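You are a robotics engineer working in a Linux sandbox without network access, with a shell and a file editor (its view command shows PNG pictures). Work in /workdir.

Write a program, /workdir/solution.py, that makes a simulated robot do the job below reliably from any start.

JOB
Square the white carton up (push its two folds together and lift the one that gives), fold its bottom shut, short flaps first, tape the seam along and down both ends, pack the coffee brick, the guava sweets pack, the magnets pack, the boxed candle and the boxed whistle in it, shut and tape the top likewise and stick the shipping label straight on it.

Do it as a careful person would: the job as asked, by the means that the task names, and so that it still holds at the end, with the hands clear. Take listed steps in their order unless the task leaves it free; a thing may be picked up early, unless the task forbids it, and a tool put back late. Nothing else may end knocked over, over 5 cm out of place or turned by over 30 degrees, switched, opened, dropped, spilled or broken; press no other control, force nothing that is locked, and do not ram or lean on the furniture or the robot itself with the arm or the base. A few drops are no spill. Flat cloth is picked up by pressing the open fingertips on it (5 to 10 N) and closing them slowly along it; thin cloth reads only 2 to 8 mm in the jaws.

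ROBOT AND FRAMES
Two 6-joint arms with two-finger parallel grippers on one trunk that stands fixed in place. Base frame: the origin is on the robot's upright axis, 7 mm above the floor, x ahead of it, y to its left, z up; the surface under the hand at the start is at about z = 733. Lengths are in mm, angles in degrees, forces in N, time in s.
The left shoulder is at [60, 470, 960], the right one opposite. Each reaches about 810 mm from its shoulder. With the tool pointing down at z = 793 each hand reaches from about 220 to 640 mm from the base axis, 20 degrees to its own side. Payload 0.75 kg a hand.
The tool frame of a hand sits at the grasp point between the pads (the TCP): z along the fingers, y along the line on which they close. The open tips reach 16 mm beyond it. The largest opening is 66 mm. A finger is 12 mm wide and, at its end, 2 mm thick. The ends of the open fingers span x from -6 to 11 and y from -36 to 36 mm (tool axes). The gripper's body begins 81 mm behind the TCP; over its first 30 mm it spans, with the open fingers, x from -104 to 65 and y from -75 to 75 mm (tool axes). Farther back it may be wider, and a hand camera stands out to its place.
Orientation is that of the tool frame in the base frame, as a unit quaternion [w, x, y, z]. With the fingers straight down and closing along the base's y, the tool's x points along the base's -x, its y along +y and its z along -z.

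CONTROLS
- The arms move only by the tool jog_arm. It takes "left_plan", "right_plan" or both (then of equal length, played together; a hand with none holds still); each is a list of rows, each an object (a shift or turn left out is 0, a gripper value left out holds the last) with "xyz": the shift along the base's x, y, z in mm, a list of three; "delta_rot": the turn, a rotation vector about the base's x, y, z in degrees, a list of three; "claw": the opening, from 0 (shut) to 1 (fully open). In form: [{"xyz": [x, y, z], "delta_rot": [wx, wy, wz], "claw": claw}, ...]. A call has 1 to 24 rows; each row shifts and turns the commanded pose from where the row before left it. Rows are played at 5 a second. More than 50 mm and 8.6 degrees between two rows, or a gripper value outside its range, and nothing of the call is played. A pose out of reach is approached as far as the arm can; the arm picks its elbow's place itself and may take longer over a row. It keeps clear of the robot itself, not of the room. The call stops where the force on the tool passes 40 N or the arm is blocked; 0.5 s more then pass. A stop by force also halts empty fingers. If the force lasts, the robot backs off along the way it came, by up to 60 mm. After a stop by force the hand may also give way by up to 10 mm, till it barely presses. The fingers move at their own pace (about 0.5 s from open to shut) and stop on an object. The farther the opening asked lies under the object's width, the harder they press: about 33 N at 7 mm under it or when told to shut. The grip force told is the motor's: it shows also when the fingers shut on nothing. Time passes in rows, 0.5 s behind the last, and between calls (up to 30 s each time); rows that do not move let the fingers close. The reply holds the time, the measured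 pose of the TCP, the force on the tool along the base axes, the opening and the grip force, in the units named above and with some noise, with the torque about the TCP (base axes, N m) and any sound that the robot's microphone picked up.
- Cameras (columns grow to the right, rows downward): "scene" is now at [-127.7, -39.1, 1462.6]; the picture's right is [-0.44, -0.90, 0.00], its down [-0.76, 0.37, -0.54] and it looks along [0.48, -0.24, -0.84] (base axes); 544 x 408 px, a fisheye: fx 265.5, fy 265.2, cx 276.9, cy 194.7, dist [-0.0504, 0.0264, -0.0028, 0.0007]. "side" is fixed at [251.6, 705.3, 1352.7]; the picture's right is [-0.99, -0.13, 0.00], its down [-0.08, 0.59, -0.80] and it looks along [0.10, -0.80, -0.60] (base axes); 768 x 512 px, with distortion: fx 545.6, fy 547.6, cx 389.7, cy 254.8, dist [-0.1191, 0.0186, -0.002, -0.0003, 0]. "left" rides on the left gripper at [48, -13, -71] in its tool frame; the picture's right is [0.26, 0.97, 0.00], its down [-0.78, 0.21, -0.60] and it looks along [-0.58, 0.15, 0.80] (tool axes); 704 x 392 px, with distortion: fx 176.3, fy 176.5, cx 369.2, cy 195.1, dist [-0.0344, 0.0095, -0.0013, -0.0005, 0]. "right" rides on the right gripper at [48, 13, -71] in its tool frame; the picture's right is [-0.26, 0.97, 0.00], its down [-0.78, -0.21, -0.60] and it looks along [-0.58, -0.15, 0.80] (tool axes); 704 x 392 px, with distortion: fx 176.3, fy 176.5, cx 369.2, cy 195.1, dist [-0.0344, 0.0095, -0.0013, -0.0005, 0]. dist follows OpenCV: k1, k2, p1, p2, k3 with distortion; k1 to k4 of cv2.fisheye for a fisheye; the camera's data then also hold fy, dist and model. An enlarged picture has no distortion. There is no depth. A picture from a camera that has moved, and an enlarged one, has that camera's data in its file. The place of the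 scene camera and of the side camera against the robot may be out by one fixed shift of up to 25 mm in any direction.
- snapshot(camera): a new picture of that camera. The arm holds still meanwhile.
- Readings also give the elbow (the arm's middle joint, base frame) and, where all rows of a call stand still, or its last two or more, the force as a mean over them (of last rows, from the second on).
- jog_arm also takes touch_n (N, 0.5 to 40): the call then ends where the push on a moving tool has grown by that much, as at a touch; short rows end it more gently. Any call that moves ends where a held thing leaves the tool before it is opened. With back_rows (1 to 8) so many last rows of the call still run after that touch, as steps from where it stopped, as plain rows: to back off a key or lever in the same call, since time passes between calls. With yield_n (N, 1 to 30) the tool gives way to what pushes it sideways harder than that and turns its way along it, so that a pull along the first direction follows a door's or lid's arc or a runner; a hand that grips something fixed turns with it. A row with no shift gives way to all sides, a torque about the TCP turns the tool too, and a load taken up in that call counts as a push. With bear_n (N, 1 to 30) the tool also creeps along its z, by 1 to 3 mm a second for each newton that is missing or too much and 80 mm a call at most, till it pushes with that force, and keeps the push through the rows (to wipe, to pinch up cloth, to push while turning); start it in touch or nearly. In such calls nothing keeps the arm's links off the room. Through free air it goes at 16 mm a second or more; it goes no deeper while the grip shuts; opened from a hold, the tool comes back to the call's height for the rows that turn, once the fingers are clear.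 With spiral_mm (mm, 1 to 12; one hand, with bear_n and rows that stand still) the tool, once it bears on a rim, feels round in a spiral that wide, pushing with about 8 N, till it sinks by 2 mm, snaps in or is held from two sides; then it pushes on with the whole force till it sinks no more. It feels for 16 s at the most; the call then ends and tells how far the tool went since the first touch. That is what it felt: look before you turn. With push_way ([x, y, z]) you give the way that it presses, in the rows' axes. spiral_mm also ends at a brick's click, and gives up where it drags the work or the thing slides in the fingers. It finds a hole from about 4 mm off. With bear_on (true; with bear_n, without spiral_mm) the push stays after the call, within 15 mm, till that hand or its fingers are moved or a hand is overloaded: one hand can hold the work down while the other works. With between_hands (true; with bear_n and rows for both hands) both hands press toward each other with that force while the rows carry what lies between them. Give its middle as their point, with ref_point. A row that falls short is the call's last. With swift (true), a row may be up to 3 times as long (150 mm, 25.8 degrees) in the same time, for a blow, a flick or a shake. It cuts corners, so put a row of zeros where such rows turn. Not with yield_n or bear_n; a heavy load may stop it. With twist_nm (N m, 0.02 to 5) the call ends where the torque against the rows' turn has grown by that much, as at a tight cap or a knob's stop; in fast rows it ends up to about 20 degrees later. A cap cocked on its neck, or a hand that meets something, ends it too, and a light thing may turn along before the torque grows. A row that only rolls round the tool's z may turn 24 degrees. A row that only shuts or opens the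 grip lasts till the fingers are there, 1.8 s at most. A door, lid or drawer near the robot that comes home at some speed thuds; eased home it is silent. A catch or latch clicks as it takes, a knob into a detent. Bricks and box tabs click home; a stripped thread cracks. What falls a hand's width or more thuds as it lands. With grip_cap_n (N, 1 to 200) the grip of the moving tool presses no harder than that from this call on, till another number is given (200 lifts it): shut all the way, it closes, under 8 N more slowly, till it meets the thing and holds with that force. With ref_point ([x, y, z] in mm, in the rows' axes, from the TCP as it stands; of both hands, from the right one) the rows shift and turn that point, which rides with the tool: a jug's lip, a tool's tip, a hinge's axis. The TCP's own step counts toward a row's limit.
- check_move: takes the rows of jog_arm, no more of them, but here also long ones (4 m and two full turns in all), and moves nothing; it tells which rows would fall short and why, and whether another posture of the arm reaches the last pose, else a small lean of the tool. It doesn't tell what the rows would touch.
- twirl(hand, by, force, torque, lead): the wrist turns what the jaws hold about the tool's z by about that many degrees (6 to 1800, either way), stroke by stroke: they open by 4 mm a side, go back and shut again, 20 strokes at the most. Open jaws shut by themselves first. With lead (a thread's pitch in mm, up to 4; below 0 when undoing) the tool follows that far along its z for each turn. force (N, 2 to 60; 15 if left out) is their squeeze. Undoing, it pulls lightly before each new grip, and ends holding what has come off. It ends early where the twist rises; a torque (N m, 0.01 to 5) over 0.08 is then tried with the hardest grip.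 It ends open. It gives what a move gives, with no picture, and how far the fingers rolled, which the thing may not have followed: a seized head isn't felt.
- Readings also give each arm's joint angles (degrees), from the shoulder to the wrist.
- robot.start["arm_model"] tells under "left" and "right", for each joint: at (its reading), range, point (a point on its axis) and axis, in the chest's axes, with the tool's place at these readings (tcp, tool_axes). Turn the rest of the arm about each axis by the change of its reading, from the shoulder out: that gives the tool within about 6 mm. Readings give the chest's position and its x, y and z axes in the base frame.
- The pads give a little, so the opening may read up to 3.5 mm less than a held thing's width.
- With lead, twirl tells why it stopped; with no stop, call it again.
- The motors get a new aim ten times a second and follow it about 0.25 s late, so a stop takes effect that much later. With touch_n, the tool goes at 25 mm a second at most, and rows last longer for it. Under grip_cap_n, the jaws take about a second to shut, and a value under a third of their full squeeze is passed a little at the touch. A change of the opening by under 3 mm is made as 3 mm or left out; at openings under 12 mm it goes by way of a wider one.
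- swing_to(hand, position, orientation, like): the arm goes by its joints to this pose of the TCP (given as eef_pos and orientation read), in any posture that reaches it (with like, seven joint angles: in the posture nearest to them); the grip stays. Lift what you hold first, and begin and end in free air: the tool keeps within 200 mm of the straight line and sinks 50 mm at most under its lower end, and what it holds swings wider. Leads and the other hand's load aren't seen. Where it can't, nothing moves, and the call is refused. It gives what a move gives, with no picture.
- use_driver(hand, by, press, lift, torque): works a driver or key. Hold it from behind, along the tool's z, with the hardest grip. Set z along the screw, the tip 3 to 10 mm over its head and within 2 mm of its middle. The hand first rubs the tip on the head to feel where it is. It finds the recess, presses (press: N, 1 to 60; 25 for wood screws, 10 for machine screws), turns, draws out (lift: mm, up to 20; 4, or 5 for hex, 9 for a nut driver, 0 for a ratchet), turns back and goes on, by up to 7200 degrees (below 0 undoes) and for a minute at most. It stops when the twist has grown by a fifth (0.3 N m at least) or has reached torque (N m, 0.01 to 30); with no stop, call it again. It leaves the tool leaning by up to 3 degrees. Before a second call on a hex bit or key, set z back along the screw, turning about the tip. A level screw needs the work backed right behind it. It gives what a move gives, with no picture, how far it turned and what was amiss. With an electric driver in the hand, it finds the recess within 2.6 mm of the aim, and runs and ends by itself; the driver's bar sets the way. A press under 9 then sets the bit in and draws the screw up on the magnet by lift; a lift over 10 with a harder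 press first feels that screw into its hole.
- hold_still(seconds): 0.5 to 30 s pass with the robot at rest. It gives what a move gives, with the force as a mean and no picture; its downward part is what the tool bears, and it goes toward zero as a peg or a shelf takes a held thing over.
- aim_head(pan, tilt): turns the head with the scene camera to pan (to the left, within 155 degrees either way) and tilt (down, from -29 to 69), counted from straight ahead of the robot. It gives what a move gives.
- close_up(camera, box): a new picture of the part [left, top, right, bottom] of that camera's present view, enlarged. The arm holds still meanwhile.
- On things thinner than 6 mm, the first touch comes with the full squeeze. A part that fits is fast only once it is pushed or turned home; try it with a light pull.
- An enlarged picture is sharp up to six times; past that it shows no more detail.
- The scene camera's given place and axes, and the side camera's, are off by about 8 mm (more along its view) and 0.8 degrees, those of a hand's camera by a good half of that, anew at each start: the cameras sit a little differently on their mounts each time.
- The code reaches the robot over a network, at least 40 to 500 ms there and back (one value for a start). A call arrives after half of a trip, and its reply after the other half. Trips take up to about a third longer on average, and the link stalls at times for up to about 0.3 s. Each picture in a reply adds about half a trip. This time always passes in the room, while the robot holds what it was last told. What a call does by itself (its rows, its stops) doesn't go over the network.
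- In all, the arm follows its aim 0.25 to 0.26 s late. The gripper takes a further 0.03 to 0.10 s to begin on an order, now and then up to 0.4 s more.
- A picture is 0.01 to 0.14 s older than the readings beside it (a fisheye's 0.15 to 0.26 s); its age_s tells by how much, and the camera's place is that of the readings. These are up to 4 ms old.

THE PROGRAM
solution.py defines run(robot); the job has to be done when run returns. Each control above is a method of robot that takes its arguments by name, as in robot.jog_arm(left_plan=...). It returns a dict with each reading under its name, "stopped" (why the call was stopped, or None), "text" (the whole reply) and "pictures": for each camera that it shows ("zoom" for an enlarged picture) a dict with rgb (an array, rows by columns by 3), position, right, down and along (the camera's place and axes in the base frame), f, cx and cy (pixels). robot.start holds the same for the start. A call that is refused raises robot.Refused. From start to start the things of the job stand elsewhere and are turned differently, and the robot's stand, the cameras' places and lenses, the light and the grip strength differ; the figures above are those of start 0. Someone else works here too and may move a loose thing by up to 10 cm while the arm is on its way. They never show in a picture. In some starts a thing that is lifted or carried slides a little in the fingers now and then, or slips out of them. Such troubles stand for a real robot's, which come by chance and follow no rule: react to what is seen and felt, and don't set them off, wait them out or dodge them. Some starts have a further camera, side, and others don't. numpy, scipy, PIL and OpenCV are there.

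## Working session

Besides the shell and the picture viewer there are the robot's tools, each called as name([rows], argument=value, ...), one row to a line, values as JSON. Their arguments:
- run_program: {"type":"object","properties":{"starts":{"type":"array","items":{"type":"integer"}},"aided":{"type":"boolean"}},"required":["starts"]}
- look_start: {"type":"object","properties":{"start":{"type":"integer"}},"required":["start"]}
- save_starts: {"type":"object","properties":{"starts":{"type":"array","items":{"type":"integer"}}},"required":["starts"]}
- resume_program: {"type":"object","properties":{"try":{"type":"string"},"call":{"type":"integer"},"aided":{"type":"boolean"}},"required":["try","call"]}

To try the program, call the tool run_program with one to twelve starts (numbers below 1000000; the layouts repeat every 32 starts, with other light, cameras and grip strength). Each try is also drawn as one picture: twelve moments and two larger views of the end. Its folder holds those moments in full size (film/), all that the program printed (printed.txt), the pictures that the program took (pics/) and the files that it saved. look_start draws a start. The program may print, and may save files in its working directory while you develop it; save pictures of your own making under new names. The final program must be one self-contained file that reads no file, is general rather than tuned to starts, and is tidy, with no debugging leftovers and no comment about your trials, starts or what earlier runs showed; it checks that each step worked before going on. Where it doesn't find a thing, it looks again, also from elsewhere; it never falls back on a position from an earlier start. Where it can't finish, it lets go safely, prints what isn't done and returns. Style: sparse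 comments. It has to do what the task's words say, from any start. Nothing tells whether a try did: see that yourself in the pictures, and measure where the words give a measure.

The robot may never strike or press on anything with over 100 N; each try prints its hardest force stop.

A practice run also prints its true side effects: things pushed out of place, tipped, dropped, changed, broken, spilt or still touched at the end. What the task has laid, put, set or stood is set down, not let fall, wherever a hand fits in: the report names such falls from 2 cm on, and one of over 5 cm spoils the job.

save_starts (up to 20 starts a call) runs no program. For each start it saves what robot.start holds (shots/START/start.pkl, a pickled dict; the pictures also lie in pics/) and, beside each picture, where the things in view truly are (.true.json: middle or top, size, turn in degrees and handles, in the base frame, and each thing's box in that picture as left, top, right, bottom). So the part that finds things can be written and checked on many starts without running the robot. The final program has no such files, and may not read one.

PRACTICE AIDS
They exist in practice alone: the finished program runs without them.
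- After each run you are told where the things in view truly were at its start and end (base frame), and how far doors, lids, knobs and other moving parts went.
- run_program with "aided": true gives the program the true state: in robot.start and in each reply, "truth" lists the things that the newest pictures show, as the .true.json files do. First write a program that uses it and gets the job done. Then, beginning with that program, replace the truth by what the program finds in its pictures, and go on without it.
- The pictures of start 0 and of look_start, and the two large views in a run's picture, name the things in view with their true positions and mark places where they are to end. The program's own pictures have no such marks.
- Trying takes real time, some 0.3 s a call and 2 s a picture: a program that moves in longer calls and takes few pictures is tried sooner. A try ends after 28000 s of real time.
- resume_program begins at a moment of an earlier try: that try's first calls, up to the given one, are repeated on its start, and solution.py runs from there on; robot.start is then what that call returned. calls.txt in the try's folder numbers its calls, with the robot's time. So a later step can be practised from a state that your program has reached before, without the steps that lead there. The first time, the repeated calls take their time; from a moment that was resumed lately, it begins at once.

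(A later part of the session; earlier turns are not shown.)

```bash
cd /workdir && cat src/a_geometry.py src/b_arm.py src/c_camera.py
```

```text
"""Square up, tape, pack, close and label a carton with two soft arms. Units: mm, degrees, N."""
import itertools
from functools import partial

import cv2
import numpy as np
from scipy.ndimage import map_coordinates
from scipy.optimize import least_squares
from scipy.spatial.transform import Rotation

# ---------------------------------------------------------------- geometry

X, Y, Z = np.eye(3)
DOWN = np.diag([-1.0, 1.0, -1.0])
norm = np.linalg.norm


class Failed(Exception):
    pass


def vec(*values):
    return np.array(values, float)


def unit(v):
    return np.asarray(v, float) / norm(v)


def sin(a):
    return np.sin(np.radians(a))


def cos(a):
    return np.cos(np.radians(a))


def atan2(y, x):
    return np.degrees(np.arctan2(y, x))


def acos(c):
    return np.degrees(np.arccos(np.clip(c, -1, 1)))


def wrap(a, period=360):
    return (a + period / 2) % period - period / 2


def turning(i, j, a):
    """Turns axis i toward axis j, by one angle or by each of an array."""
    R = np.zeros(np.shape(a) + (3, 3))
    R[..., i, i] = R[..., j, j] = cos(a)
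    R[..., j, i] = sin(a)
    R[..., i, j] = -R[..., j, i]
    R[..., 3 - i - j, 3 - i - j] = 1
    return R


rx, ry, rz = partial(turning, 1, 2), partial(turning, 2, 0), partial(turning, 0, 1)


def rot(w):
    return cv2.Rodrigues(np.radians(np.asarray(w, float)))[0]


def rotvec(R):
    return np.degrees(cv2.Rodrigues(np.ascontiguousarray(R))[0][:, 0])


def pose(p=(0, 0, 0), R=None):
    T = np.eye(4)
    T[:3, 3] = p
    if R is not None:
        T[:3, :3] = R
    return T


def inv(T):
    return pose(-T[:3, :3].T @ T[:3, 3], T[:3, :3].T)


def apply(T, points):
    return np.asarray(points, float) @ T[:3, :3].T + T[:3, 3]


def shifted(T, d):
    return pose(T[:3, 3] + d, T[:3, :3])


def nudged(T, x):
    return pose(T[:3, 3] + x[:3], rot(x[3:6]) @ T[:3, :3])


def offset(A, B):
    """The shift and turn that nudge pose A to pose B."""
    return np.r_[B[:3, 3] - A[:3, 3], rotvec(B[:3, :3] @ A[:3, :3].T)]


def axes(z, y):
    z = unit(z)
    x = unit(np.cross(y, z))
    return np.stack([x, np.cross(z, x), z], 1)


def heading(v):
    return atan2(v[1], v[0])


def between(A, B, step=25.0, turn=5.0):
    d = offset(A, B)
    n = int(max(norm(d[:3]) / step, norm(d[3:]) / turn)) + 1
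    return [nudged(A, d * (i + 1) / n) for i in range(n)]


def through(poses, step=25.0, turn=5.0):
    return [T for A, B in zip(poses, poses[1:]) for T in between(A, B, step, turn)]


def box_corners(size):
    return np.array(list(itertools.product((-0.5, 0.5), repeat=3))) * size
# ---------------------------------------------------------------- arms

ELBOW = vec(59.55, 0, 300)
UPPER_ARM, FOREARM, HAND = norm(ELBOW), 300.0, 199.7
REACH = 594.0
JOINT_MIN = vec(-170, -100, 28, -171, -101, -171)
JOINT_MAX = vec(170, 67, 174, 171, 122, 171)
DEAD_BAND = vec(0.16, 0.97, 0.42, 0.12, 0.2, 0.15)
STIFFNESS = vec(2.5, 4.5, 4.0, 1.2, 1.5, 0.4)  # N m per degree
TIP = 16.0
OPENING = 66.0


class Arm:
    """Kinematics of one arm. Poses and joints are true ones; the motors read them `error` short."""

    held = np.zeros((0, 4))
    opening = OPENING
    strain = 0
    bends = (1, -1)

    def __init__(self, name, reply):
        self.name = name
        self.side = 1 if name == "left" else -1
        self.shoulder = vec(60, 470 * self.side, 960)
        self.error = np.zeros(6)
        self.mount = np.zeros(6)
        self.lean = np.zeros(6)
        self.load = None
        self.read(reply)
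        self.command = self.forward(self.q + self.sag(self.q))
        self.aim = self.q

    def read(self, reply):
        w, x, y, z = reply[self.name + "_orientation"]
        self.read_pose = pose(reply[self.name + "_eef_pos"], Rotation.from_quat([x, y, z, w]).as_matrix())
        q = np.delete(reply[self.name + "_joint angles"], 2)
        J = self.jacobian(q)[:3]
        miss = self.read_pose[:3, 3] - self.forward(q)[:3, 3]
        self.read_q = q + J.T @ np.linalg.solve(J @ J.T + np.eye(3), miss)
        self.width = reply[self.name + "_gripper_width"]
        self.force = np.array(reply[self.name + "_force"])

    @property
    def q(self):
        return self.read_q + self.error

    @property
    def pose(self):
        return self.forward(self.q)

    @property
    def target(self):
        return self.forward(self.aim)

    def chain(self, q):
        s, q = -self.side, np.transpose(q)
        waist = rz(s * q[0])
        elbow = self.shoulder + waist @ ry(q[1]) @ ELBOW
        forearm = waist @ ry(q[1] + q[2]) @ rz(s * q[3])
        wrist = elbow + FOREARM * forearm[..., 2]
        T = np.zeros(q.shape[1:] + (4, 4)) + np.eye(4)
        T[..., :3, :3] = forearm @ ry(q[4]) @ rz(s * q[5])
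        T[..., :3, 3] = wrist + HAND * T[..., :3, 2]
        return waist, elbow, forearm, wrist, T

    def forward(self, q):
        return self.chain(q)[4]

    def jacobian(self, q):
        """Shift (mm) and turn (degrees) of the tool for one degree of each joint."""
        waist, elbow, forearm, wrist, T = self.chain(q)
        s = -self.side
        about = np.array([s * Z, waist[:, 1], waist[:, 1], s * forearm[:, 2], forearm[:, 1], s * T[:3, 2]])
        levers = T[:3, 3] - np.array([self.shoulder, self.shoulder, elbow, wrist, wrist, wrist])
        return np.c_[np.radians(np.cross(about, levers)), about].T

    def joints(self, poses, bend):
        """Joints for poses with the wrist bent one way, or None if one is out of reach."""
        s, T = -self.side, np.array(poses)
        w = T[:, :3, 3] - HAND * T[:, :3, 2] - self.shoulder
        d = norm(w, axis=1)
        if d.max() > REACH:
            return None
        slope = acos(w[:, 2] / d)
        lift = acos((UPPER_ARM**2 + d * d - FOREARM**2) / (2 * UPPER_ARM * d))
        drop = acos((FOREARM**2 + d * d - UPPER_ARM**2) / (2 * FOREARM * d))
        shoulder = slope - lift - atan2(ELBOW[0], ELBOW[2])
        M = np.moveaxis(ry(-slope - drop) @ rz(-heading(w.T)) @ T[:, :3, :3], 0, 2)
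        q = np.stack([s * heading(w.T), shoulder, slope + drop - shoulder, s * atan2(bend * M[1, 2], bend * M[0, 2]),
                      bend * acos(M[2, 2]), s * atan2(bend * M[2, 1], -bend * M[2, 0])], 1)
        return q if self.allows(q) else None

    def allows(self, q):
        return np.all((q - self.error > JOINT_MIN) & (q - self.error < JOINT_MAX))

    def postures(self, T):
        return [q[0] for q in (self.joints([T], bend) for bend in self.bends) if q is not None]

    def track(self, poses, q=None):
        """Joints along a path of poses, or None where the arm cannot follow it."""
        q = self.aim if q is None else q
        path = self.joints(poses, np.sign(q[4]))
        if path is None or np.abs(np.diff(path, axis=0, prepend=[q])).max() > 40 or np.abs(path[:, 4]).min() < 6:
            return None
        return path

    def sag(self, q):
        """How far the joints have to be sent on to bear the arm's own weight."""
        waist, elbow, _, wrist, T = self.chain(q)
        out = np.diff([self.shoulder, elbow, wrist, T[:3, 3]], axis=0) @ waist[:, 0] / 300
        lift = self.jacobian(q)[2]
        return vec(0, out @ [-0.9, -0.8, -0.15], out @ [0, -0.35, -0.2], 0.125 * lift[3], 0.065 * lift[4],
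                   -0.25 * self.side * T[2, 1])

    def give(self, q, force, point=(0, 0, 0)):
        """How far the joints yield to a force that acts at a point of the tool."""
        lever = self.forward(q)[:3, :3] @ point
        J = self.jacobian(q)
        return (np.degrees(J[:3]).T @ force + J[3:].T @ np.cross(lever, force)) / 1000 / STIFFNESS

    def order(self, q, push):
        """The pose to command so that the joints come to q in spite of friction, load and push."""
        strain = np.zeros(6)
        if self.load is not None:
            strain += self.give(q, self.load[0] * Z, self.load[1])
        if push is not None:
            strain += self.give(q, push[:3], push[3:])
        self.lean = np.clip(self.lean + (q + strain - self.aim - self.strain) / (0.1 if push is None else 0.2), -1, 1)
        self.aim, self.strain = q, strain
        return self.forward(q - self.error + self.sag(q) + strain + DEAD_BAND * self.lean)

    def learn(self, gain=0.7):
        """A miss in free air tells that the robot's commanded pose is not quite where it is taken to be."""
        self.command = nudged(self.command, gain * offset(self.target, self.pose))


class Stroke:
    """Joints for each row of a move, with the opening (mm) and the push (force, tool point) to go with them."""

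    def __init__(self, arm, joints, width=None, push=None):
        if joints is None:
            raise Failed(f"the {arm.name} arm does not reach")
        self.arm, self.joints = arm, list(joints)
        self.widths = None if width is None else np.broadcast_to(width, len(self.joints))
        self.pushes = None if push is None else np.broadcast_to(push, (len(self.joints), 6))

    def order(self, i):
        i = min(i, len(self.joints) - 1)
        T = self.arm.order(self.joints[i], None if self.pushes is None else self.pushes[i])
        return T, None if self.widths is None else self.widths[i]


def stroke(arm, poses, width=None, push=None):
    return Stroke(arm, arm.track(poses), width, push)


def pushing(force, point=(0, 0, TIP)):
    return np.r_[force, point]


class Body:
    """The robot with its two arms and its cameras."""

    def __init__(self, robot):
        self.robot = robot
        self.left, self.right = self.arms = Arm("left", robot.start), Arm("right", robot.start)
        self.head_error = np.zeros(6)
        self.views = {name: Picture(data) for name, data in robot.start["pictures"].items()}
        self.on_tool = {arm.name: inv(arm.read_pose) @ self.views[arm.name].pose for arm in self.arms}

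    def other(self, arm):
        return self.right if arm is self.left else self.left

    def call(self, control, **arguments):
        reply = getattr(self.robot, control)(**arguments)
        if "left_eef_pos" in reply:
            for arm in self.arms:
                arm.read(reply)
        return reply

    def play(self, *strokes, learn=True, **options):
        """Plays strokes together. Returns why the robot stopped early, or None."""
        orders = []
        last = [s.arm.command for s in strokes]
        for i in range(max(len(s.joints) for s in strokes)):
            goals = [s.order(i) for s in strokes]
            steps = [offset(A, B) for A, (B, _) in zip(last, goals)]
            n = int(max(max(norm(d[:3]) / 48, norm(d[3:]) / 8.4) for d in steps)) + 1
            orders += [[(nudged(A, d * (k + 1) / n), w) for A, d, (_, w) in zip(last, steps, goals)] for k in range(n)]
            last = [B for B, _ in goals]
        orders.append(orders[-1])
        for first in range(0, len(orders), 24):
            plans = {s.arm.name + "_plan": [self.row(s.arm, *both[k]) for both in orders[first:first + 24]]
                     for k, s in enumerate(strokes)}
            reply = self.call("jog_arm", **plans, **options)
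            stopped = reply["stopped"] or ("out of reach" if "out of reach" in reply["text"] else None)
            if stopped:
                for s in strokes:
                    s.arm.command, s.arm.aim = s.arm.read_pose, s.arm.q
                return stopped
        for s in strokes:
            if learn and s.pushes is None:
                s.arm.learn()
        return None

    @staticmethod
    def row(arm, T, width):
        d = offset(arm.command, T)
        arm.command = T
        row = {"xyz": d[:3].tolist(), "delta_rot": d[3:].tolist()}
        if width is not None:
            arm.opening = width
            row["claw"] = float(np.clip(width / OPENING, 0, 1))
        return row

    def swing(self, arm, q):
        """Takes the wrist through its straight position, which rows cannot do."""
        T = arm.command = arm.order(q, None)
        x, y, z, w = Rotation.from_matrix(T[:3, :3]).as_quat()
        return self.call("swing_to", hand=arm.name, position=T[:3, 3].tolist(), orientation=[w, x, y, z],
                         like=np.insert(q - arm.error, 2, 0).tolist())["stopped"]

    def settle(self, *arms, within=1.5, tries=4):
        for _ in range(tries):
            off = [a for a in arms if norm(offset(a.pose, a.target) * [1, 1, 1, 2, 2, 2]) > within]
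            if not off:
                break
            self.play(*[Stroke(a, [a.aim]) for a in off])

    def line(self, arm, *poses, step=25.0, turn=5.0, width=None, push=None, **options):
        return self.play(stroke(arm, through([arm.target, *poses], step, turn), width, push), **options)

    def grip(self, arm, width, **options):
        arm.opening = width
        rows = [{"claw": float(np.clip(width / OPENING, 0, 1))}] * 3
        self.call("jog_arm", **{arm.name + "_plan": rows}, **options)

    def placed(self, camera, picture):
        """Puts a picture's camera where it truly is."""
        if camera == "scene":
            picture.pose = nudged(picture.read_pose, self.head_error)
        else:
            arm = getattr(self, camera)
            picture.read_q = arm.read_q
            picture.pose = arm.pose @ nudged(self.on_tool[camera], arm.mount)
        return picture

    def snapshot(self, camera):
        self.views[camera] = Picture(self.call("snapshot", camera=camera)["pictures"][camera])
        return self.placed(camera, self.views[camera].copy())

    def close_up(self, camera, points):
        """An enlarged picture that holds these points."""
        view = self.placed(camera, self.views[camera].copy())
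        size = vec(*view.rgb.shape[1::-1])
        uv = np.clip(view.project(points), 0, size)
        half = np.maximum(np.ptp(uv, axis=0) / 2, size / 12)
        middle = np.clip((uv.min(0) + uv.max(0)) / 2, half, size - half)
        box = [int(v) for v in np.r_[middle - half, middle + half]]
        return self.placed(camera, Picture(self.call("close_up", camera=camera, box=box)["pictures"]["zoom"]))
# ---------------------------------------------------------------- pictures


class Picture:
    def __init__(self, data):
        self.data = data
        self.rgb = np.ascontiguousarray(data["rgb"], np.uint8)
        self.focal = vec(data["f"], data.get("fy", data["f"]))
        self.centre = vec(data["cx"], data["cy"])
        self.dist = data.get("dist")
        R = np.stack([data["right"], data["down"], data["along"]], 1)
        self.pose = self.read_pose = pose(data["position"], rot(rotvec(R)))
        self.read_q = None

    def copy(self):
        return Picture(self.data)

    @property
    def eye(self):
        return self.pose[:3, 3]

    def project(self, points, T=None):
        c = apply(inv(self.pose if T is None else T), points)
        depth = np.maximum(c[..., 2], 1e-3)
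        x, y, k = c[..., 0] / depth, c[..., 1] / depth, self.dist
        r2 = x * x + y * y
        if k is not None and self.data.get("model") == "fisheye":
            r = np.sqrt(r2) + 1e-12
            t = np.arctan(r)
            scale = t * np.polyval([k[3], k[2], k[1], k[0], 1], t * t) / r
            x, y = x * scale, y * scale
        elif k is not None:
            r2 = np.minimum(r2, 9)
            scale = np.polyval([k[4], k[1], k[0], 1], r2)
            skew = 2 * (k[2] * np.clip(y, -3, 3) + k[3] * np.clip(x, -3, 3))
            x, y = x * (scale + skew) + k[3] * r2, y * (scale + skew) + k[2] * r2
        return np.stack([x, y], -1) * self.focal + self.centre

    def on_level(self, uv, z, T=None):
        """Where the rays through pixels of an enlarged picture meet a level plane."""
        T = self.pose if T is None else T
        xy = (np.asarray(uv, float) - self.centre) / self.focal
        rays = np.concatenate([xy, np.ones_like(xy[..., :1])], -1) @ T[:3, :3].T
        return T[:3, 3] + rays * ((z - T[2, 3]) / rays[..., 2:])

    def sample(self, points, image=None):
        uv = np.clip(self.project(points), -1e4, 1e4).astype(np.float32)
        return cv2.remap(self.rgb if image is None else image, uv[..., 0], uv[..., 1], cv2.INTER_CUBIC)


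class Plan:
    """A grid on a level plane, for views from straight above."""

    def __init__(self, z, low=(100, -720), high=(860, 620), cell=1.5):
        self.z, self.low, self.cell = z, vec(*low), cell
        rows, columns = np.indices(np.int32((vec(*high) - low) / cell))
        self.points = self.point(rows, columns)

    def point(self, row, column):
        return np.stack([self.low[0] + row * self.cell, self.low[1] + column * self.cell, 0.0 * row + self.z], -1)


def blur(image, sigma):
    return cv2.GaussianBlur(image, (0, 0), sigma)


def hsv(rgb):
    return np.moveaxis(cv2.cvtColor(rgb, cv2.COLOR_RGB2HSV).astype(float), -1, 0)
```

```bash
cd /workdir && cat src/d_calib.py src/e_room.py src/m_job.py src/o_carry.py
```

```text
# ---------------------------------------------------------------- calibration on the table's grain

PARKED = vec(-5, -22, 104, 0, 98, 0)
SURVEY = [(30, 5, 110, 0, 60, 160), (52, 10, 115, -59, 41, 73), (18, 35, 66, 48, 100, 88), (12, 10, 120, 50, 72, -10),
          (0, 24, 80, 26, 100, -101), (61, 6, 119, -70, 61, -108)]
TIP_CORNERS = np.array([[x, y, TIP] for y in (-33.0, 33.0) for x in (8.2, -1.5)])


def grain(picture, plan):
    """The table's grain seen from above, and where it shows."""
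    view = picture.sample(plan.points)
    h, s, v = hsv(blur(view, 2))
    uv = picture.project(plan.points)
    a, b = np.gradient(uv, axis=0), np.gradient(uv, axis=1)
    sharp = np.abs(a[..., 0] * b[..., 1] - a[..., 1] * b[..., 0]) > 0.15 * plan.cell**2
    wood = (h >= 7) & (h <= 21) & (s > 55) & (s < 200) & (v > 45) & sharp
    wood = cv2.erode(wood.astype(np.float32), np.ones((7, 7)))
    light = np.log(view.astype(np.float32).sum(2) + 10)
    detail = blur(light, 0.8) - blur(light * wood, 3.5) / (blur(wood, 3.5) + 1e-4)
    return np.tanh(detail / 0.05) * wood, wood


def match_grain(picture, plan, reference, half, search, least):
    """Pairs of table points: where a patch lies by this picture, and where by the reference."""
    detail, wood = grain(picture, plan)
    cover = cv2.blur(wood, (2 * half + 1, 2 * half + 1))
    padded = np.pad(reference, search)
    pairs = []
    for i, j in itertools.product(*[range(half, n - half, 11) for n in wood.shape]):
        if cover[i, j] < 0.7:
            continue
        window = padded[i - half:i + half + 1 + 2 * search, j - half:j + half + 1 + 2 * search]
        score = cv2.matchTemplate(window, detail[i - half:i + half + 1, j - half:j + half + 1], cv2.TM_CCORR_NORMED)
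        _, top, _, (c, r) = cv2.minMaxLoc(score)
        if least < top < 0.999 and 0 < min(r, c) and max(r, c) < 2 * search:
            dr, dc = peak(*score[r - 1:r + 2, c]), peak(*score[r, c - 1:c + 2])
            pairs.append([plan.point(i, j), plan.point(i + r + dr - search, j + c + dc - search)])
    return np.array(pairs).reshape(-1, 2, 3)


def peak(before, top, after):
    return (before - after) / (2 * (before + after - 2 * top) - 1e-9)


def register(picture, plan, reference):
    """Pixels of a hand's picture with their table points in the reference, or None."""
    start, x = picture.pose, np.zeros(6)
    for half, search, least, slack, trust in ((20, 46, 0.35, 5, 3), (16, 8, 0.4, 2.5, 10), (14, 3, 0.5, 2, 100)):
        pairs = match_grain(picture, plan, reference, half, search, least)
        if len(pairs) < 20:
            return None
        model = cv2.estimateAffine2D if search > 20 else cv2.findHomography
        good = model(pairs[:, 0, :2].copy(), pairs[:, 1, :2].copy(), method=cv2.RANSAC, ransacReprojThreshold=slack)[1]
        pairs = pairs[good[:, 0] > 0]
        if len(pairs) < 12:
            return None
        pixels, points = picture.project(pairs[:, 0]), pairs[:, 1]
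        x = least_squares(lambda x: np.r_[(picture.project(points, nudged(start, x)) - pixels).ravel(),
                                          x * [1, 1, 1, 3, 3, 3] / trust], x, loss="soft_l1").x
        picture.pose = nudged(start, x)
    return (pixels, points) if len(pairs) >= 45 else None


def find_tips(pictures, tool_in_camera):
    """The corners of the open fingertips, which stay dark in all of a hand's pictures."""
    light = np.max([p.rgb.max(2) for p in pictures], 0)
    light = cv2.resize(light, None, fx=4, fy=4, interpolation=cv2.INTER_CUBIC)
    nominal = pictures[0].project(TIP_CORNERS, inv(tool_in_camera))
    u, v = np.int32(4 * nominal.mean(0))
    near = light[max(v - 150, 0):v + 150, max(u - 400, 0):u + 400]
    _, labels, stats, _ = cv2.connectedComponentsWithStats(np.uint8(light < np.percentile(near, [5, 60]) @ [0.6, 0.4]))
    rows, columns = np.nonzero((labels > 0) & (stats[labels, cv2.CC_STAT_AREA] > 30000))
    dark = (np.c_[columns, rows] - 1.5) / 4
    corners = []
    for corner, guess in zip(TIP_CORNERS, nominal):
        sx, sy = np.sign(corner[:2])
        edges = [-sx * X, vec(0.35 * sx, 0.4 * sy * (sx > 0), -1)]
        ends = pictures[0].project(corner + np.array(edges), inv(tool_in_camera))
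        outward = -unit(unit(ends[0] - guess) + unit(ends[1] - guess))
        close = dark[norm(dark - guess, axis=1) < 35]
        if len(close) < 100:
            return None
        corners.append(close[np.argsort(close @ outward)[-4:]].mean(0) + 0.5 * outward)
    return np.array(corners)


def solve_calibration(body, scene, plan, sightings, tips):
    """Fits the head camera's place, the table's height and each arm's joint and camera errors."""
    spread = np.r_[[20] * 3, [1] * 3, 30, np.tile([1, 0.7, 0.7, 2, 1.5, 2, 4, 4, 4, 0.35, 0.35, 0.35], 2)]
    sightings = [(arm, picture, pixels[::len(pixels) // 45], scene.project(points[::len(pixels) // 45]))
                 for arm, picture, pixels, points in sightings]

    def misses(x):
        own = {arm: x[7 + 12 * k:19 + 12 * k] for k, arm in enumerate(body.arms)}
        mount = {arm: nudged(body.on_tool[arm.name], own[arm][6:]) for arm in body.arms}
        out = []
        for arm, picture, pixels, in_scene in sightings:
            points = scene.on_level(in_scene, plan.z + x[6], nudged(scene.read_pose, x[:6]))
            camera = arm.forward(picture.read_q + own[arm][:6]) @ mount[arm]
            out.append(0.5 * (picture.project(points, camera) - pixels).ravel())
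        for arm, corners in tips.items():
            if corners is not None:
                out.append(2 * (body.views[arm.name].project(TIP_CORNERS, mount[arm]) - corners).ravel())
        return out

    x = np.zeros(31)
    for loss in ("soft_l1", "cauchy"):
        x = least_squares(lambda x: np.concatenate(misses(x) + [x / spread]), x, loss=loss, f_scale=2, x_scale=spread).x
    body.head_error = x[:6]
    for k, arm in enumerate(body.arms):
        arm.aim = arm.aim - arm.error + x[7 + 12 * k:13 + 12 * k]
        arm.error, arm.mount = x[7 + 12 * k:13 + 12 * k], x[13 + 12 * k:19 + 12 * k]
    return plan.z + x[6], [2 * m.std() for m in misses(x)]


def joint_line(q0, q1, step=5.0):
    weights = vec(1.3, 1.3, 1.2, 0.8, 0.8, 0.7)
    n = int(norm((q1 - q0) * weights) / step) + 1
    return [q0 + (q1 - q0) * (i + 1) / n for i in range(n)]


def calibrate(body):
    """Returns the table's height and the head's enlarged views of the table."""
    body.play(*[stroke(a, between(a.target, pose([*a.target[:2, 3], 1070], DOWN)), OPENING) for a in body.arms])
    body.play(*[Stroke(a, joint_line(a.aim, PARKED)) for a in body.arms])
    body.call("aim_head", pan=0, tilt=55)
    body.call("hold_still", seconds=0.6)
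    body.snapshot("scene")
    plan = Plan(741.0)
    scenes = [body.close_up("scene", box_corners([560, 400, 0]) + [480, y, plan.z]) for y in (330, -50, -430)]
    details, woods = zip(*[grain(p, plan) for p in scenes])
    reference = sum(details) / np.maximum(sum(woods), 1)
    pictures, sightings = {a: [] for a in body.arms}, []
    for q in SURVEY:
        body.play(*[Stroke(a, joint_line(a.aim, vec(*q)) + [vec(*q)] * 2) for a in body.arms])
        for arm in body.arms:
            picture = body.snapshot(arm.name)
            pictures[arm].append(picture)
            found = register(picture, plan, reference)
            if found:
                sightings.append((arm, picture, *found))
    body.play(*[Stroke(a, joint_line(a.aim, PARKED)) for a in body.arms])
    if min(sum(s[0] is a for s in sightings) for a in body.arms) < 3:
        raise Failed("the hands' cameras could not be matched to the table")
    tips = {a: find_tips(pictures[a], inv(body.on_tool[a.name])) for a in body.arms}
    table, misses = solve_calibration(body, scenes[1], plan, sightings, tips)
    log("calib", table, [len(s[2]) for s in sightings], np.array(misses), body.head_error, body.left.error, body.right.error)
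    return table, [body.placed("scene", p) for p in scenes]
# ---------------------------------------------------------------- shapes and free paths

FINGER = np.array([(3.3 - 3.3 * k + s * (2.5 + 13.5 * k), 1 + 15 * k, 14 - 64 * k, 2.2 + 8.3 * k)
                   for k in (0, 0.1, 0.22, 0.38, 0.56, 0.77, 1) for s in (-1, 1)] + [(-9, 17, -68, 12), (9, 17, -68, 12)])
PALM = np.array([(0, y, -90, 19) for y in (-62, -38, -13, 13, 38, 62)]
                + [(-12, 0, -115, 33), (-52, 0, -128, 18), (-89, 0, -119, 30), (0, 0, -160, 36), (0, 0, -200, 40)])
LENS = np.array([(53, -13, -85, 13), (32, -8, -88, 9)])
PLATFORM = (pose([-80, 0, 783]), vec(500, 1400, 100))


def hand_spheres(arm, width):
    finger = FINGER + [0, width / 2, 0, 0]
    return np.vstack([finger, finger * [1, -1, 1, 1], PALM, LENS * [1, arm.side, 1, 1], arm.held])


def arm_spheres(arm, q, width):
    """Centres and radii of spheres that cover the arm, its hand and what it holds, for each row of joints."""
    _, elbow, _, wrist, T = arm.chain(np.atleast_2d(q))
    hand = hand_spheres(arm, width)
    links = np.r_[np.linspace(wrist, elbow, 8)[1:], np.linspace(elbow, arm.shoulder, 6)[1:4]].swapaxes(0, 1)
    centres = hand[:, :3] @ T[:, :3, :3].swapaxes(1, 2) + T[:, None, :3, 3]
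    return np.hstack([centres, links]), np.r_[hand[:, 3], [38] * 4, [50] * 6]


def gaps(centres, radii, boxes):
    """Distance of each sphere from the nearest box (pose, size), as far as it matters."""
    points, least = centres.reshape(-1, 3), np.full(centres.size // 3, 110.0)
    for T, size in boxes:
        near = ((points - T[:3, 3]) ** 2) @ np.ones(3) < (norm(size) / 2 + 110) ** 2
        d = np.abs(T[:3, :3].T @ (points[near] - T[:3, 3]).T) - size[:, None] / 2
        least[near] = np.minimum(least[near], norm(np.maximum(d, 0), axis=0) + np.minimum(d.max(0), 0))
    return least.reshape(centres.shape[:-1]) - radii


def gap_between(a, b):
    """The least distance of two sets of spheres, row by row."""
    squares = (a[0] ** 2).sum(2)[:, :, None] + (b[0] ** 2).sum(2)[:, None] - 2 * a[0] @ b[0].swapaxes(1, 2)
    return (np.sqrt(np.abs(squares)) - a[1][:, None] - b[1]).min((1, 2))


HALF_LENGTH, HALF_WIDTH, HALF_HEIGHT, FLAP, BOARD = 122.0, 87.0, 50.5, 86.5, 4.0


def hinge(k, end=1):
    """Frame of a flap's hinge in the carton's (x along, z to the top): x out of the wall, z along the unfolded flap.

    Flaps 0 and 2 are the short ones."""
    place = (HALF_WIDTH, 0, HALF_HEIGHT) if k % 2 else (HALF_LENGTH, 0, HALF_HEIGHT - BOARD)
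    return pose(R=rz(90 * k) @ rx(90 - 90 * end)) @ pose(place)


def carton_boxes(C, upper=(0, 0, 0, 0), lower=(0, 0, 0, 0)):
    boxes = []
    for k in range(4):
        span = 2 * (HALF_LENGTH if k % 2 else HALF_WIDTH) - BOARD
        boxes.append((C @ hinge(k) @ pose([0, 0, -hinge(k)[2, 3]]), vec(BOARD, span + 2 * BOARD, 2 * HALF_HEIGHT)))
        for end, folds in ((1, upper), (-1, lower)):
            boxes.append((C @ hinge(k, end) @ pose(R=ry(-folds[k])) @ pose([0, 0, FLAP / 2]), vec(BOARD, span, FLAP)))
    return boxes


def pointing(head, pitch, roll=0):
    """Tool axes for fingers that point along a heading and down by a pitch; unrolled, the small camera is below."""
    return rz(head) @ ry(90 + pitch) @ rz(roll)


def fingertip(point, R, y=0.0):
    return pose(point, R) @ pose([-3.3, -y, -TIP])


def joint_distance(a, b):
    return norm((a - b) * vec(1.3, 1.3, 1.2, 0.8, 0.8, 0.7), axis=-1)


def free_path(arm, goal, boxes, other, width, margin=25.0):
    """Corners of a path by the joints that keeps clear of the boxes and of the other arm's spheres."""

    def clearance(q):
        spheres = arm_spheres(arm, q, width)
        return np.minimum(gaps(*spheres, boxes).min(1), gap_between(spheres, other))

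    def clear(a, b):
        line = np.array(joint_line(a, b, 2))
        needed = np.minimum(margin, np.min([c - 3 + joint_distance(line, end) for end, c in ends], 0))
        return all(np.all(clearance(line[::k]) > needed[::k]) for k in (8, 1))

    def near(q):
        if random.random() < 0.5:
            return q + random.normal(size=6) * vec(15, 12, 15, 30, 25, 30) + random.random() * (PARKED - q) * [0.5, 1, 1, 0, 0, 0]
        T = arm.forward(q)
        away = random.uniform(0, 130) * Z - random.uniform(0, 110) * T[:3, 2] + random.normal(size=3) * 12
        path = arm.track(between(T, shifted(T, away)), q)
        return q if path is None else path[-1]

    random = np.random.default_rng(0)
    ends = [(q, clearance(q)) for q in (arm.aim, goal)]
    trees = [[arm.aim]], [[goal]]
    for k in range(500):
        mine, theirs = trees[k % 2], trees[1 - k % 2]
        path = mine[random.integers(len(mine))]
        q = near(path[-1]) if k else arm.aim
        if k and not (arm.allows(q) and abs(q[4]) > 20 and clear(path[-1], q)):
            continue
        mine.append(path + [q])
        for rest in sorted(theirs, key=lambda p: joint_distance(p[-1], q))[:3]:
            if clear(q, rest[-1]):
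                found, corners = (mine[-1] + rest[::-1])[::1 - 2 * (k % 2)], []
                while len(found) > 1:
                    found = found[next(i for i in range(len(found) - 1, 0, -1) if i == 1 or clear(found[0], found[i])):]
                    corners.append(found[0])
                return corners
    return None


def travel(body, boxes, *goals):
    """Takes arms to (arm, joints, opening) through free air, together where they do not meet."""
    for order in (goals, goals[::-1]):
        at = {a: (a.aim, a.width) for a in body.arms}
        strokes = []
        for arm, goal, width in order:
            widest = max(arm.width, width or 0)
            corners = free_path(arm, goal, boxes, arm_spheres(body.other(arm), *at[body.other(arm)]), widest)
            if corners is None:
                break
            rows = [q for a, b in zip([arm.aim] + corners, corners) for q in joint_line(a, b, 6.5) + [b]]
            late = np.linspace(-1, 2, len(rows)) > 0
            strokes.append(Stroke(arm, rows, None if width is None else np.where(late, width, arm.opening)))
            at[arm] = goal, widest
        else:
            break
    else:
        raise Failed("no free way for the " + " and ".join(g[0].name for g in goals) + " arm")
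    flips = any(s.arm.aim[4] * q[4] < 0 for s in strokes for q in s.joints)
    if len(strokes) == 2 and not flips and all(
            gap_between(*[arm_spheres(s.arm, s.joints[min(i, len(s.joints) - 1)], OPENING) for s in strokes])[0] > 50
            for i in range(max(len(s.joints) for s in strokes))):
        return body.play(*strokes)
    for s in strokes:
        bends = [np.sign(q[4]) * (abs(q[4]) > 14 or q is s.joints[-1]) for q in s.joints]
        for bend, rows in itertools.groupby(range(len(bends)), bends.__getitem__):
            rows = list(rows)
            stopped = bend * s.arm.aim[4] < 0 and body.swing(s.arm, s.joints[rows[0]])
            if bend and not stopped:
                stopped = body.play(Stroke(s.arm, [s.joints[i] for i in rows], None if s.widths is None else s.widths[rows]))
            if stopped:
                return stopped
    return None


def entry(arm, poses):
    """Joints at the first of these poses from which the arm can follow them all, or None."""
    path = [poses[0]] + through(poses)
    tracks = [np.array(t) for t in (arm.track(path, q) for q in arm.postures(poses[0])) if t is not None]

    def cost(t):
        return joint_distance(t[0], arm.aim) + 20 * max(0, np.abs(t[:, [3, 5]]).max() - 155)

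    return min(tracks, key=cost)[0] if tracks else None


def ease(arm, joints, boxes, width, others=(), touching=()):
    """Scores a path: clear of boxes, the other arm's spheres, the joints' limits and the straight wrist.

    The fingertips may meet the `touching` boxes."""
    centres, radii = arm_spheres(arm, joints[np.unique(np.linspace(0, len(joints) - 1, 9).astype(int))], width)
    clear = min(15, gaps(centres, radii, boxes).min(), gaps(centres[:, radii > 8], radii[radii > 8], touching).min(),
                *[gap_between((centres, radii), other).min() - 5 for other in others])
    read = joints - arm.error
    room = np.minimum(read - JOINT_MIN - [0, 0, 5, 0, 0, 0], JOINT_MAX - read).min()
    straight = np.abs(joints[:, 4]).min()
    return (clear + 0.6 * min(room - 12, 0) + 0.6 * min(straight - 22, 0) - 3 * (joints[0, 4] * arm.aim[4] < 0)
            - 0.01 * joint_distance(joints[0], arm.aim))


def ranked(arm, plan, choices, *surroundings, **more):
    """Score, arguments and first joints of each way to follow the poses that plan() gives, the easiest first."""
    found = []
    for choice in itertools.product(*choices):
        poses = plan(*choice)
        for q in arm.postures(poses[0]):
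            joints = arm.track([poses[0]] + through(poses, 50, 12), q)
            if joints is not None:
                found.append((ease(arm, joints, *surroundings, **more), choice, q))
    return sorted(found, key=lambda f: -f[0])


def easiest(arm, plan, choices, *surroundings, **more):
    found = ranked(arm, plan, choices, *surroundings, **more)
    if not found:
        raise Failed(f"the {arm.name} arm does not reach")
    score, choice, q = found[0]
    log("easiest", arm.name, choice, score, ii(q), worst(arm, arm.track(plan(*choice)[:1] + through(plan(*choice), 50, 12), q), *surroundings[:2]))
    return choice, q
# ---------------------------------------------------------------- what is known of the work


class Job:
    def __init__(self, body, table):
        self.body, self.table = body, table
        self.carton = None
        self.upper, self.lower = np.zeros(4), np.zeros(4)
        self.gun = self.gun_home = None
        self.things = {}

    @property
    def lid(self):
        """The frame of the shut upper face: x to the left end, y toward the robot."""
        return self.carton @ pose([0, 0, HALF_HEIGHT + BOARD / 2])

    def room(self, *without):
        boxes = [(pose([600, 0, self.table - 50]), vec(1200, 2000, 100)), PLATFORM]
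        boxes += [box for name, box in self.things.items() if name not in without]
        if self.gun is not None and "gun" not in without:
            boxes += [(self.gun @ pose(middle), vec(*size)) for middle, size in GUN_BOXES]
        if self.carton is not None and "carton" not in without:
            boxes += carton_boxes(self.carton, self.upper, self.lower)
        return boxes

    def fly(self, *goals, without=()):
        """Takes arms to (arm, joints or the poses to follow next, opening) through free air."""
        goals = [(arm, entry(arm, to) if isinstance(to, list) else to, width) for arm, to, width in goals]
        for arm, q, _ in goals:
            if q is None:
                raise Failed(f"the {arm.name} arm does not reach")
        travel(self.body, self.room(*without), *goals)
# ---------------------------------------------------------------- carrying the carton between both hands


def carton_pose(x, y, z, head, roll=0):
    return pose([x, y, z], rz(head) @ rx(roll))


def wall_grip(C, side, spot, turn, off=0):
    """Both fingertips on an end wall. They hold only when the fingers are nearly square to it."""
    R = C[:3, :3] @ rx(turn) @ axes(-side * X, -side * Y)
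    return fingertip(apply(C, [side * (HALF_LENGTH + BOARD + off), *spot]), R @ ry(-9 * R[2, 0]))


def carry_course(table, start, goal):
    height = table + 215 if goal[4] != start[4] else start[2] + 30
    corners = [start, [*start[:2], height, *start[3:]], [*goal[:2], height, *goal[3:]], goal + 15 * np.eye(5)[2], goal]
    course = [start]
    for a, b, pace in zip(corners, np.array(corners[1:]), (1, 1.4, 1, 0.25)):
        course += list(np.linspace(a, b, int(max(norm((b - a)[:3]) / 16, norm((b - a)[3:]) / 5) / pace) + 2)[1:])
    return [carton_pose(*state) for state in course]


def carry(job, goal, spot, opening):
    """Lifts the carton by its end walls and sets it down at goal (x, y, z, heading, roll)."""
    body, C = job.body, job.carton
    course = carry_course(job.table, vec(*C[:3, 3], heading(C[:3, 0]), 90 * round(C[2, 1])), vec(*goal))
    turns, entries = {}, []
    for arm in body.arms:
        def way(turn):
            return [wall_grip(C, arm.side, spot, turn, 30)] + [wall_grip(T, arm.side, spot, turn) for T in course[::-3][::-1]]
        (turns[arm],), q = easiest(arm, way, [range(0, 360, 15)], job.room("carton"), opening)
        entries.append((arm, q, opening))
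    job.fly(*entries)

    def both(poses, offs=None):
        body.play(*[stroke(a, [wall_grip(T, a.side, spot, turns[a], off) for T in poses for off in offs or [0]],
                           push=None if offs else [pushing(-8 * a.side * T[:3, 0]) for T in poses]) for a in body.arms], learn=False)

    body.settle(*body.arms, within=2.5)
    both([C], (24, 18, 12, 8, 4, 0))
    both([C] + course)
    both(course[-1:], (0, 5, 12, 20, 30))
    job.carton = course[-1]


def turn_over(job, place):
    x, y, head = place
    carry(job, [x - 30 * sin(head), y + 30 * cos(head), job.table + HALF_WIDTH + BOARD / 2, head, -90], (-40, 5), 50)
    job.see_carton()
    carry(job, [x, y, job.table + HALF_HEIGHT + BOARD / 2, head, -180], (-40, -26), 50)
    job.carton = job.carton @ pose(R=rx(180))
    job.upper, job.lower = np.zeros(4), np.full(4, 90.0)
```

```bash
cd /workdir && cat src/r_tape.py src/s_pack.py
```

```text
# ---------------------------------------------------------------- taping

GUN_BOXES = [((-88, -17, 24), (128, 24, 48)), ((66, 0, 29), (176, 128, 58))]
GUN_SPHERES = np.array([(x, -17, 29, 20) for x in range(-140, -20, 22)]
                       + [(36 + 28 * cos(a), 8 + 28 * sin(a), 29, 33) for a in range(0, 360, 60)]
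                       + [(141, -52, 15, 16), (141, -52, 43, 16), (110, -40, 29, 32)])
ROLLER = vec(141, -52, 29)
ROLLER_RADIUS = 12.0
LEANS = (12, -12)


def handle_grip(x, z, slant=0):
    """The tool in the gun's frame (x to the roller, z up from its side plate)."""
    return pose([x, -17, z], ry(-slant) @ rx(180)) @ pose([-3.5, 0, -6.6])


TIP_GRIP, SAGGED_GRIP, DEEP_GRIP = handle_grip(-46, 16), handle_grip(-50, 15, 47), handle_grip(-56, -10)
END_GRIP = fingertip([-120, -17, 36], np.eye(3))


def hold_gun(arm, grip):
    arm.held, arm.load = Arm.held, None
    if grip is not None:
        arm.held = np.c_[apply(inv(grip), GUN_SPHERES[:, :3]), GUN_SPHERES[:, 3]]
        arm.load = 4, apply(inv(grip), [20, -5, 25])


def backed(T, by):
    return T @ pose([0, 0, -by])


def over_gun(grip, lean, height):
    """The way down to a grip from above. It leans sideways, so that the wrist stays bent as it is for taping."""
    return [shifted(grip @ pose(R=rx(lean * k)), z * Z) for k, z in ((1.7, height), (1.2, 60), (1, 0))]


def pick_gun(job):
    body, right = job.body, job.body.right
    right.bends = (-1,)
    grip = job.see_gun(job.gun) @ TIP_GRIP
    (lean,), q = easiest(right, lambda lean: over_gun(grip, lean, 230), [LEANS], [PLATFORM], 50)
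    high, low, grip = over_gun(grip, lean, 230)
    job.fly((right, right.track(between(high, low), q)[-1], 50))
    body.line(right, grip, step=12)
    body.settle(right)
    body.grip(right, 0, grip_cap_n=200)
    if not 17 < right.width < 28:
        raise Failed("the tape gun's handle is not in the fingers")
    job.gun = None
    hold_gun(right, SAGGED_GRIP)
    body.line(right, low, high, step=12)


def deepen_grip(job):
    """The fingertips alone let the gun twist, so the left hand holds it while the right takes it deeper."""
    body, (left, right) = job.body, job.body.arms
    gun = pose([300, 190, 1110], pointing(97, 0)) @ inv(DEEP_GRIP)
    job.fly((right, [gun @ TIP_GRIP @ pose(R=ry(-11))], None), (left, [backed(gun @ END_GRIP, 110), gun @ END_GRIP], OPENING))
    body.grip(right, 0, grip_cap_n=13)
    body.grip(right, 0, grip_cap_n=200)
    hold_gun(right, TIP_GRIP)
    body.line(right, gun @ TIP_GRIP)
    body.settle(left, right)
    gun = job.see_gun(right.pose @ inv(TIP_GRIP), right)
    body.line(left, backed(gun @ END_GRIP, 45), gun @ END_GRIP, step=15)
    body.settle(left)
    body.grip(left, 0, grip_cap_n=200)
    if not 17 < left.width < 28:
        raise Failed("the left hand did not get the tape gun")
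    hold_gun(left, END_GRIP)
    hold_gun(right, None)
    body.play(Stroke(left, [left.aim] * 3), Stroke(right, [right.aim] * 3, 55))
    gun = job.see_gun(left.pose @ inv(END_GRIP), left)
    body.line(right, gun @ DEEP_GRIP, step=8)
    body.settle(right)
    body.grip(right, 0)
    if not 13 < right.width < 20:
        raise Failed("the right hand did not get the tape gun back")
    hold_gun(left, None)
    hold_gun(right, DEEP_GRIP)
    body.play(Stroke(left, [left.aim] * 3, OPENING), Stroke(right, [right.aim] * 3))
    body.line(left, backed(left.target, 80))


def press_seam(job):
    """The open left hand comes down astride the seam and holds both long flaps shut."""
    body, left = job.body, job.body.left
    at = lambda z: job.lid @ fingertip([60, 0, z], pointing(180, 58))
    job.fly((left, [at(95), at(0)], OPENING))
    body.settle(left)
    body.line(left, at(25), step=8, learn=False)
    body.line(left, at(0), step=6, push=pushing(-12 * Z))
    job.upper[:] = 90


def lay_tape(job):
    body, (left, right) = job.body, job.body.arms
    lid, grip, wall = job.lid, DEEP_GRIP, HALF_LENGTH + BOARD / 2 + ROLLER_RADIUS

    def at(x, z, lean):
        return lid @ pose([x, 0, z], ry(lean) @ axes(Y, -X)) @ pose(-ROLLER) @ grip

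    def roll(*places, push=None, step=4):
        push = push and pushing(lid[:3, :3] @ vec(push[0], 0, push[1]), apply(inv(grip), ROLLER))
        body.line(right, *[at(*place) for place in places], step=step, push=push, learn=False)
        trace_gun(job, grip)

    def sight():
        body.settle(right)
        return inv(job.see_gun(right.pose @ inv(grip), right)) @ right.pose

    course = [(-wall - 30, 40, -20), (-wall - 15, -48, -20), (-wall, 25, 0), (100, 12, 10), (wall + 6, 16, 50), (wall, -40, 50)]
    job.fly((right, [at(*place) for place in course], None))
    press_seam(job)
    lid = job.see_carton() @ inv(job.carton) @ job.lid
    roll((-wall - 25, -48, -20), step=15)
    grip = sight()
    roll((-wall - 2, -48, -20))
    roll((-wall + 8, -48, -20), (-wall + 8, -5, -20), push=(6, 0))
    roll((-wall - 4, 0, -20), (-wall - 2, 28, -10), (-106, 26, 5), step=6)
    grip = sight()
    roll((-106, 12, 5), step=3)
    roll((-106, 12, 5), (-106, 12, 5), (-35, 12, 5), push=(0, -7), step=5)
    body.line(left, shifted(left.target, lid[:3, :3] @ vec(40, 0, 50)))
    corner = lambda head, pitch, turn, z=0: lid @ fingertip([100, -62, z], pointing(head, pitch, turn))
    sweep = right.track(through([right.target] + [at(*place) for place in course[3:]], 40, 14))
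    choice, q = easiest(left, lambda *c: [corner(*c, 30), corner(*c)], [(100, 115, 130), (20, 35), (-40, 0)],
                        job.room("carton"), 0, [arm_spheres(right, q, 20) for q in sweep],
                        carton_boxes(job.carton, job.upper, job.lower))
    job.fly((left, q, 0))
    body.line(left, corner(*choice), step=6, learn=False)
    body.play(stroke(left, [corner(*choice)] * 2, push=pushing(-12 * Z)))
    roll((100, 12, 10), (120, 12, 20), push=(0, -7), step=7)
    roll((120, 22, 20), (wall + 10, 22, 50), (wall + 8, -4, 50), step=6)
    grip = sight()
    roll((wall + 2, -4, 50))
    roll((wall - 8, -4, 50), (wall - 8, -4, 50), (wall - 8, -36, 50), push=(-5, 0), step=3)
    for lean in (38, 28):
        roll((wall - 8, -36, lean), push=(-5, 0))
        if "snap" in SPY.last["text"]:
            break
    roll((wall + 25, -36, 30), (wall + 25, 70, 10), step=10)
    body.line(left, corner(*choice, 40))
    return grip


def return_gun(job, grip):
    body, right = job.body, job.body.right

    def way(turn, lean):
        T = job.gun_home @ pose(R=rz(turn)) @ DEEP_GRIP
        return over_gun(shifted(T, (job.table + TIP + 4 - T[2, 3]) * Z), lean, 200)

    (turn, lean), q = easiest(right, way, [(0,), LEANS], [PLATFORM], 20)
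    high, low, down = way(turn, lean)
    job.fly((right, q, None))
    job.see_gun(right.pose @ inv(grip), right)
    body.line(right, low, shifted(down, 20 * Z), step=9)
    hold_gun(right, None)
    body.line(right, down, step=4, learn=False)
    job.see_gun(right.pose @ inv(grip), right)
    body.play(Stroke(right, [right.aim] * 8, np.r_[np.linspace(16, 28, 5), 36, 44, 44]), learn=False)
    body.line(right, low, high)
    right.bends = Arm.bends
    job.gun = job.see_gun(job.gun_home @ pose(R=rz(turn)))
# ---------------------------------------------------------------- packing

SLOTS = {"coffee brick": (57, -37, 0), "guava sweets pack": (-55, -37, 0), "boxed candle": (55, 40, 0),
         "boxed whistle": (-35, 40, 0), "magnets pack": (50, -37, 36)}
GENTLE_GRIP = 12


def thing_grip(size, turn, pitch):
    """The tool in a thing's frame; the fingers close across its width."""
    return pose([0, 0, 23 * cos(pitch) + 9 * abs(sin(pitch)) - size[2] / 2], rz(turn) @ ry(pitch) @ DOWN)


def hold_thing(arm, grip, size):
    centres = [(x * (size[0] - size[1]) / 2, 0, 0) for x in (-1, 0, 1)]
    arm.held = np.c_[apply(inv(grip), centres), [norm(size[1:]) / 2] * 3]


def slot_pose(job, name, turn, lean):
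    """A thing in its place in the carton, tipped toward the middle on its inner edge so that the hand fits in."""
    size, row = job.things[name][1], np.sign(SLOTS[name][1])
    edge = SLOTS[name] + vec(0, -row * size[1] / 2, 1.5 * BOARD - HALF_HEIGHT + 1)
    return job.carton @ pose(edge, rx(row * lean)) @ pose(size * [0, row, 1] / 2, rz(turn))


def from_above(T, height):
    return [shifted(T, height * Z), T]


def packing_plan(job, name):
    """The arm, the grip and the pose in the carton that suit a thing best, or None."""
    place, size = job.things[name]
    walls = job.room("carton", name)[1:] + carton_boxes(job.carton)[::3] + carton_boxes(job.carton, job.upper)[1::3]
    plans = []
    for arm, pitch in itertools.product(job.body.arms, range(-40, 41, 10)):
        picks = ranked(arm, lambda turn: from_above(place @ thing_grip(size, turn, pitch), 90), [(0, 180)],
                       job.room(name)[1:], OPENING, touching=job.room()[:1])
        if picks:
            grip = thing_grip(size, *picks[0][1], pitch)
            puts = ranked(arm, lambda *c: from_above(slot_pose(job, name, *c) @ grip, 200 - SLOTS[name][2]), [(0, 180), (16, 19)], walls, size[1] + 8)
            if puts:
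                plans.append((min(picks[0][0], puts[0][0]) + 0.2 * puts[0][0], arm, grip, picks[0][2], puts[0][1], puts[0][2], pitch, picks[0][0], puts[0][0]))
    return max(plans, key=lambda p: p[0], default=None)


def pick(job, name, arm, grip, q):
    body = job.body
    job.fly((arm, q, OPENING))
    place, size = job.see_thing(name, arm)
    body.line(arm, shifted(place @ grip, size[2] * Z), step=15)
    body.settle(arm)
    body.line(arm, place @ grip, step=8)
    body.grip(arm, 0, grip_cap_n=GENTLE_GRIP)
    log("picked", name, arm.width, err(arm))
    if not size[1] - 9 < arm.width < size[1] + 4:
        raise Failed(f"the {name} is not in the fingers")
    hold_thing(arm, grip, size)
    body.line(arm, shifted(place @ grip, 90 * Z), step=15)


def put(job, name, arm, grip, place, height):
    body, size = job.body, job.things[name][1]
    body.settle(arm, within=2.5)
    body.line(arm, shifted(place @ grip, 25 * Z), step=15)
    body.line(arm, place @ grip, step=5, learn=False)
    trace_thing(job, name, place, arm)
    body.grip(arm, size[1] + 8)
    arm.held = Arm.held
    job.things[name] = place, size
    body.line(arm, shifted(place @ grip, height * Z), step=15)
    trace_thing(job, name, place, arm)


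def pack(job, name):
    plan = packing_plan(job, name)
    if plan is None:
        raise Failed(f"no hand can take the {name} to the carton")
    _, arm, grip, q, slot, over = plan[:6]
    log("plan", name, arm.name, plan[6:], slot, ii(q), ii(over))
    pick(job, name, arm, grip, q)
    job.fly((arm, over, None), without=[name])
    put(job, name, arm, grip, slot_pose(job, name, *slot), 200 - SLOTS[name][2])
    job.things[name] = slot_pose(job, name, 0, 0), job.things[name][1]
```

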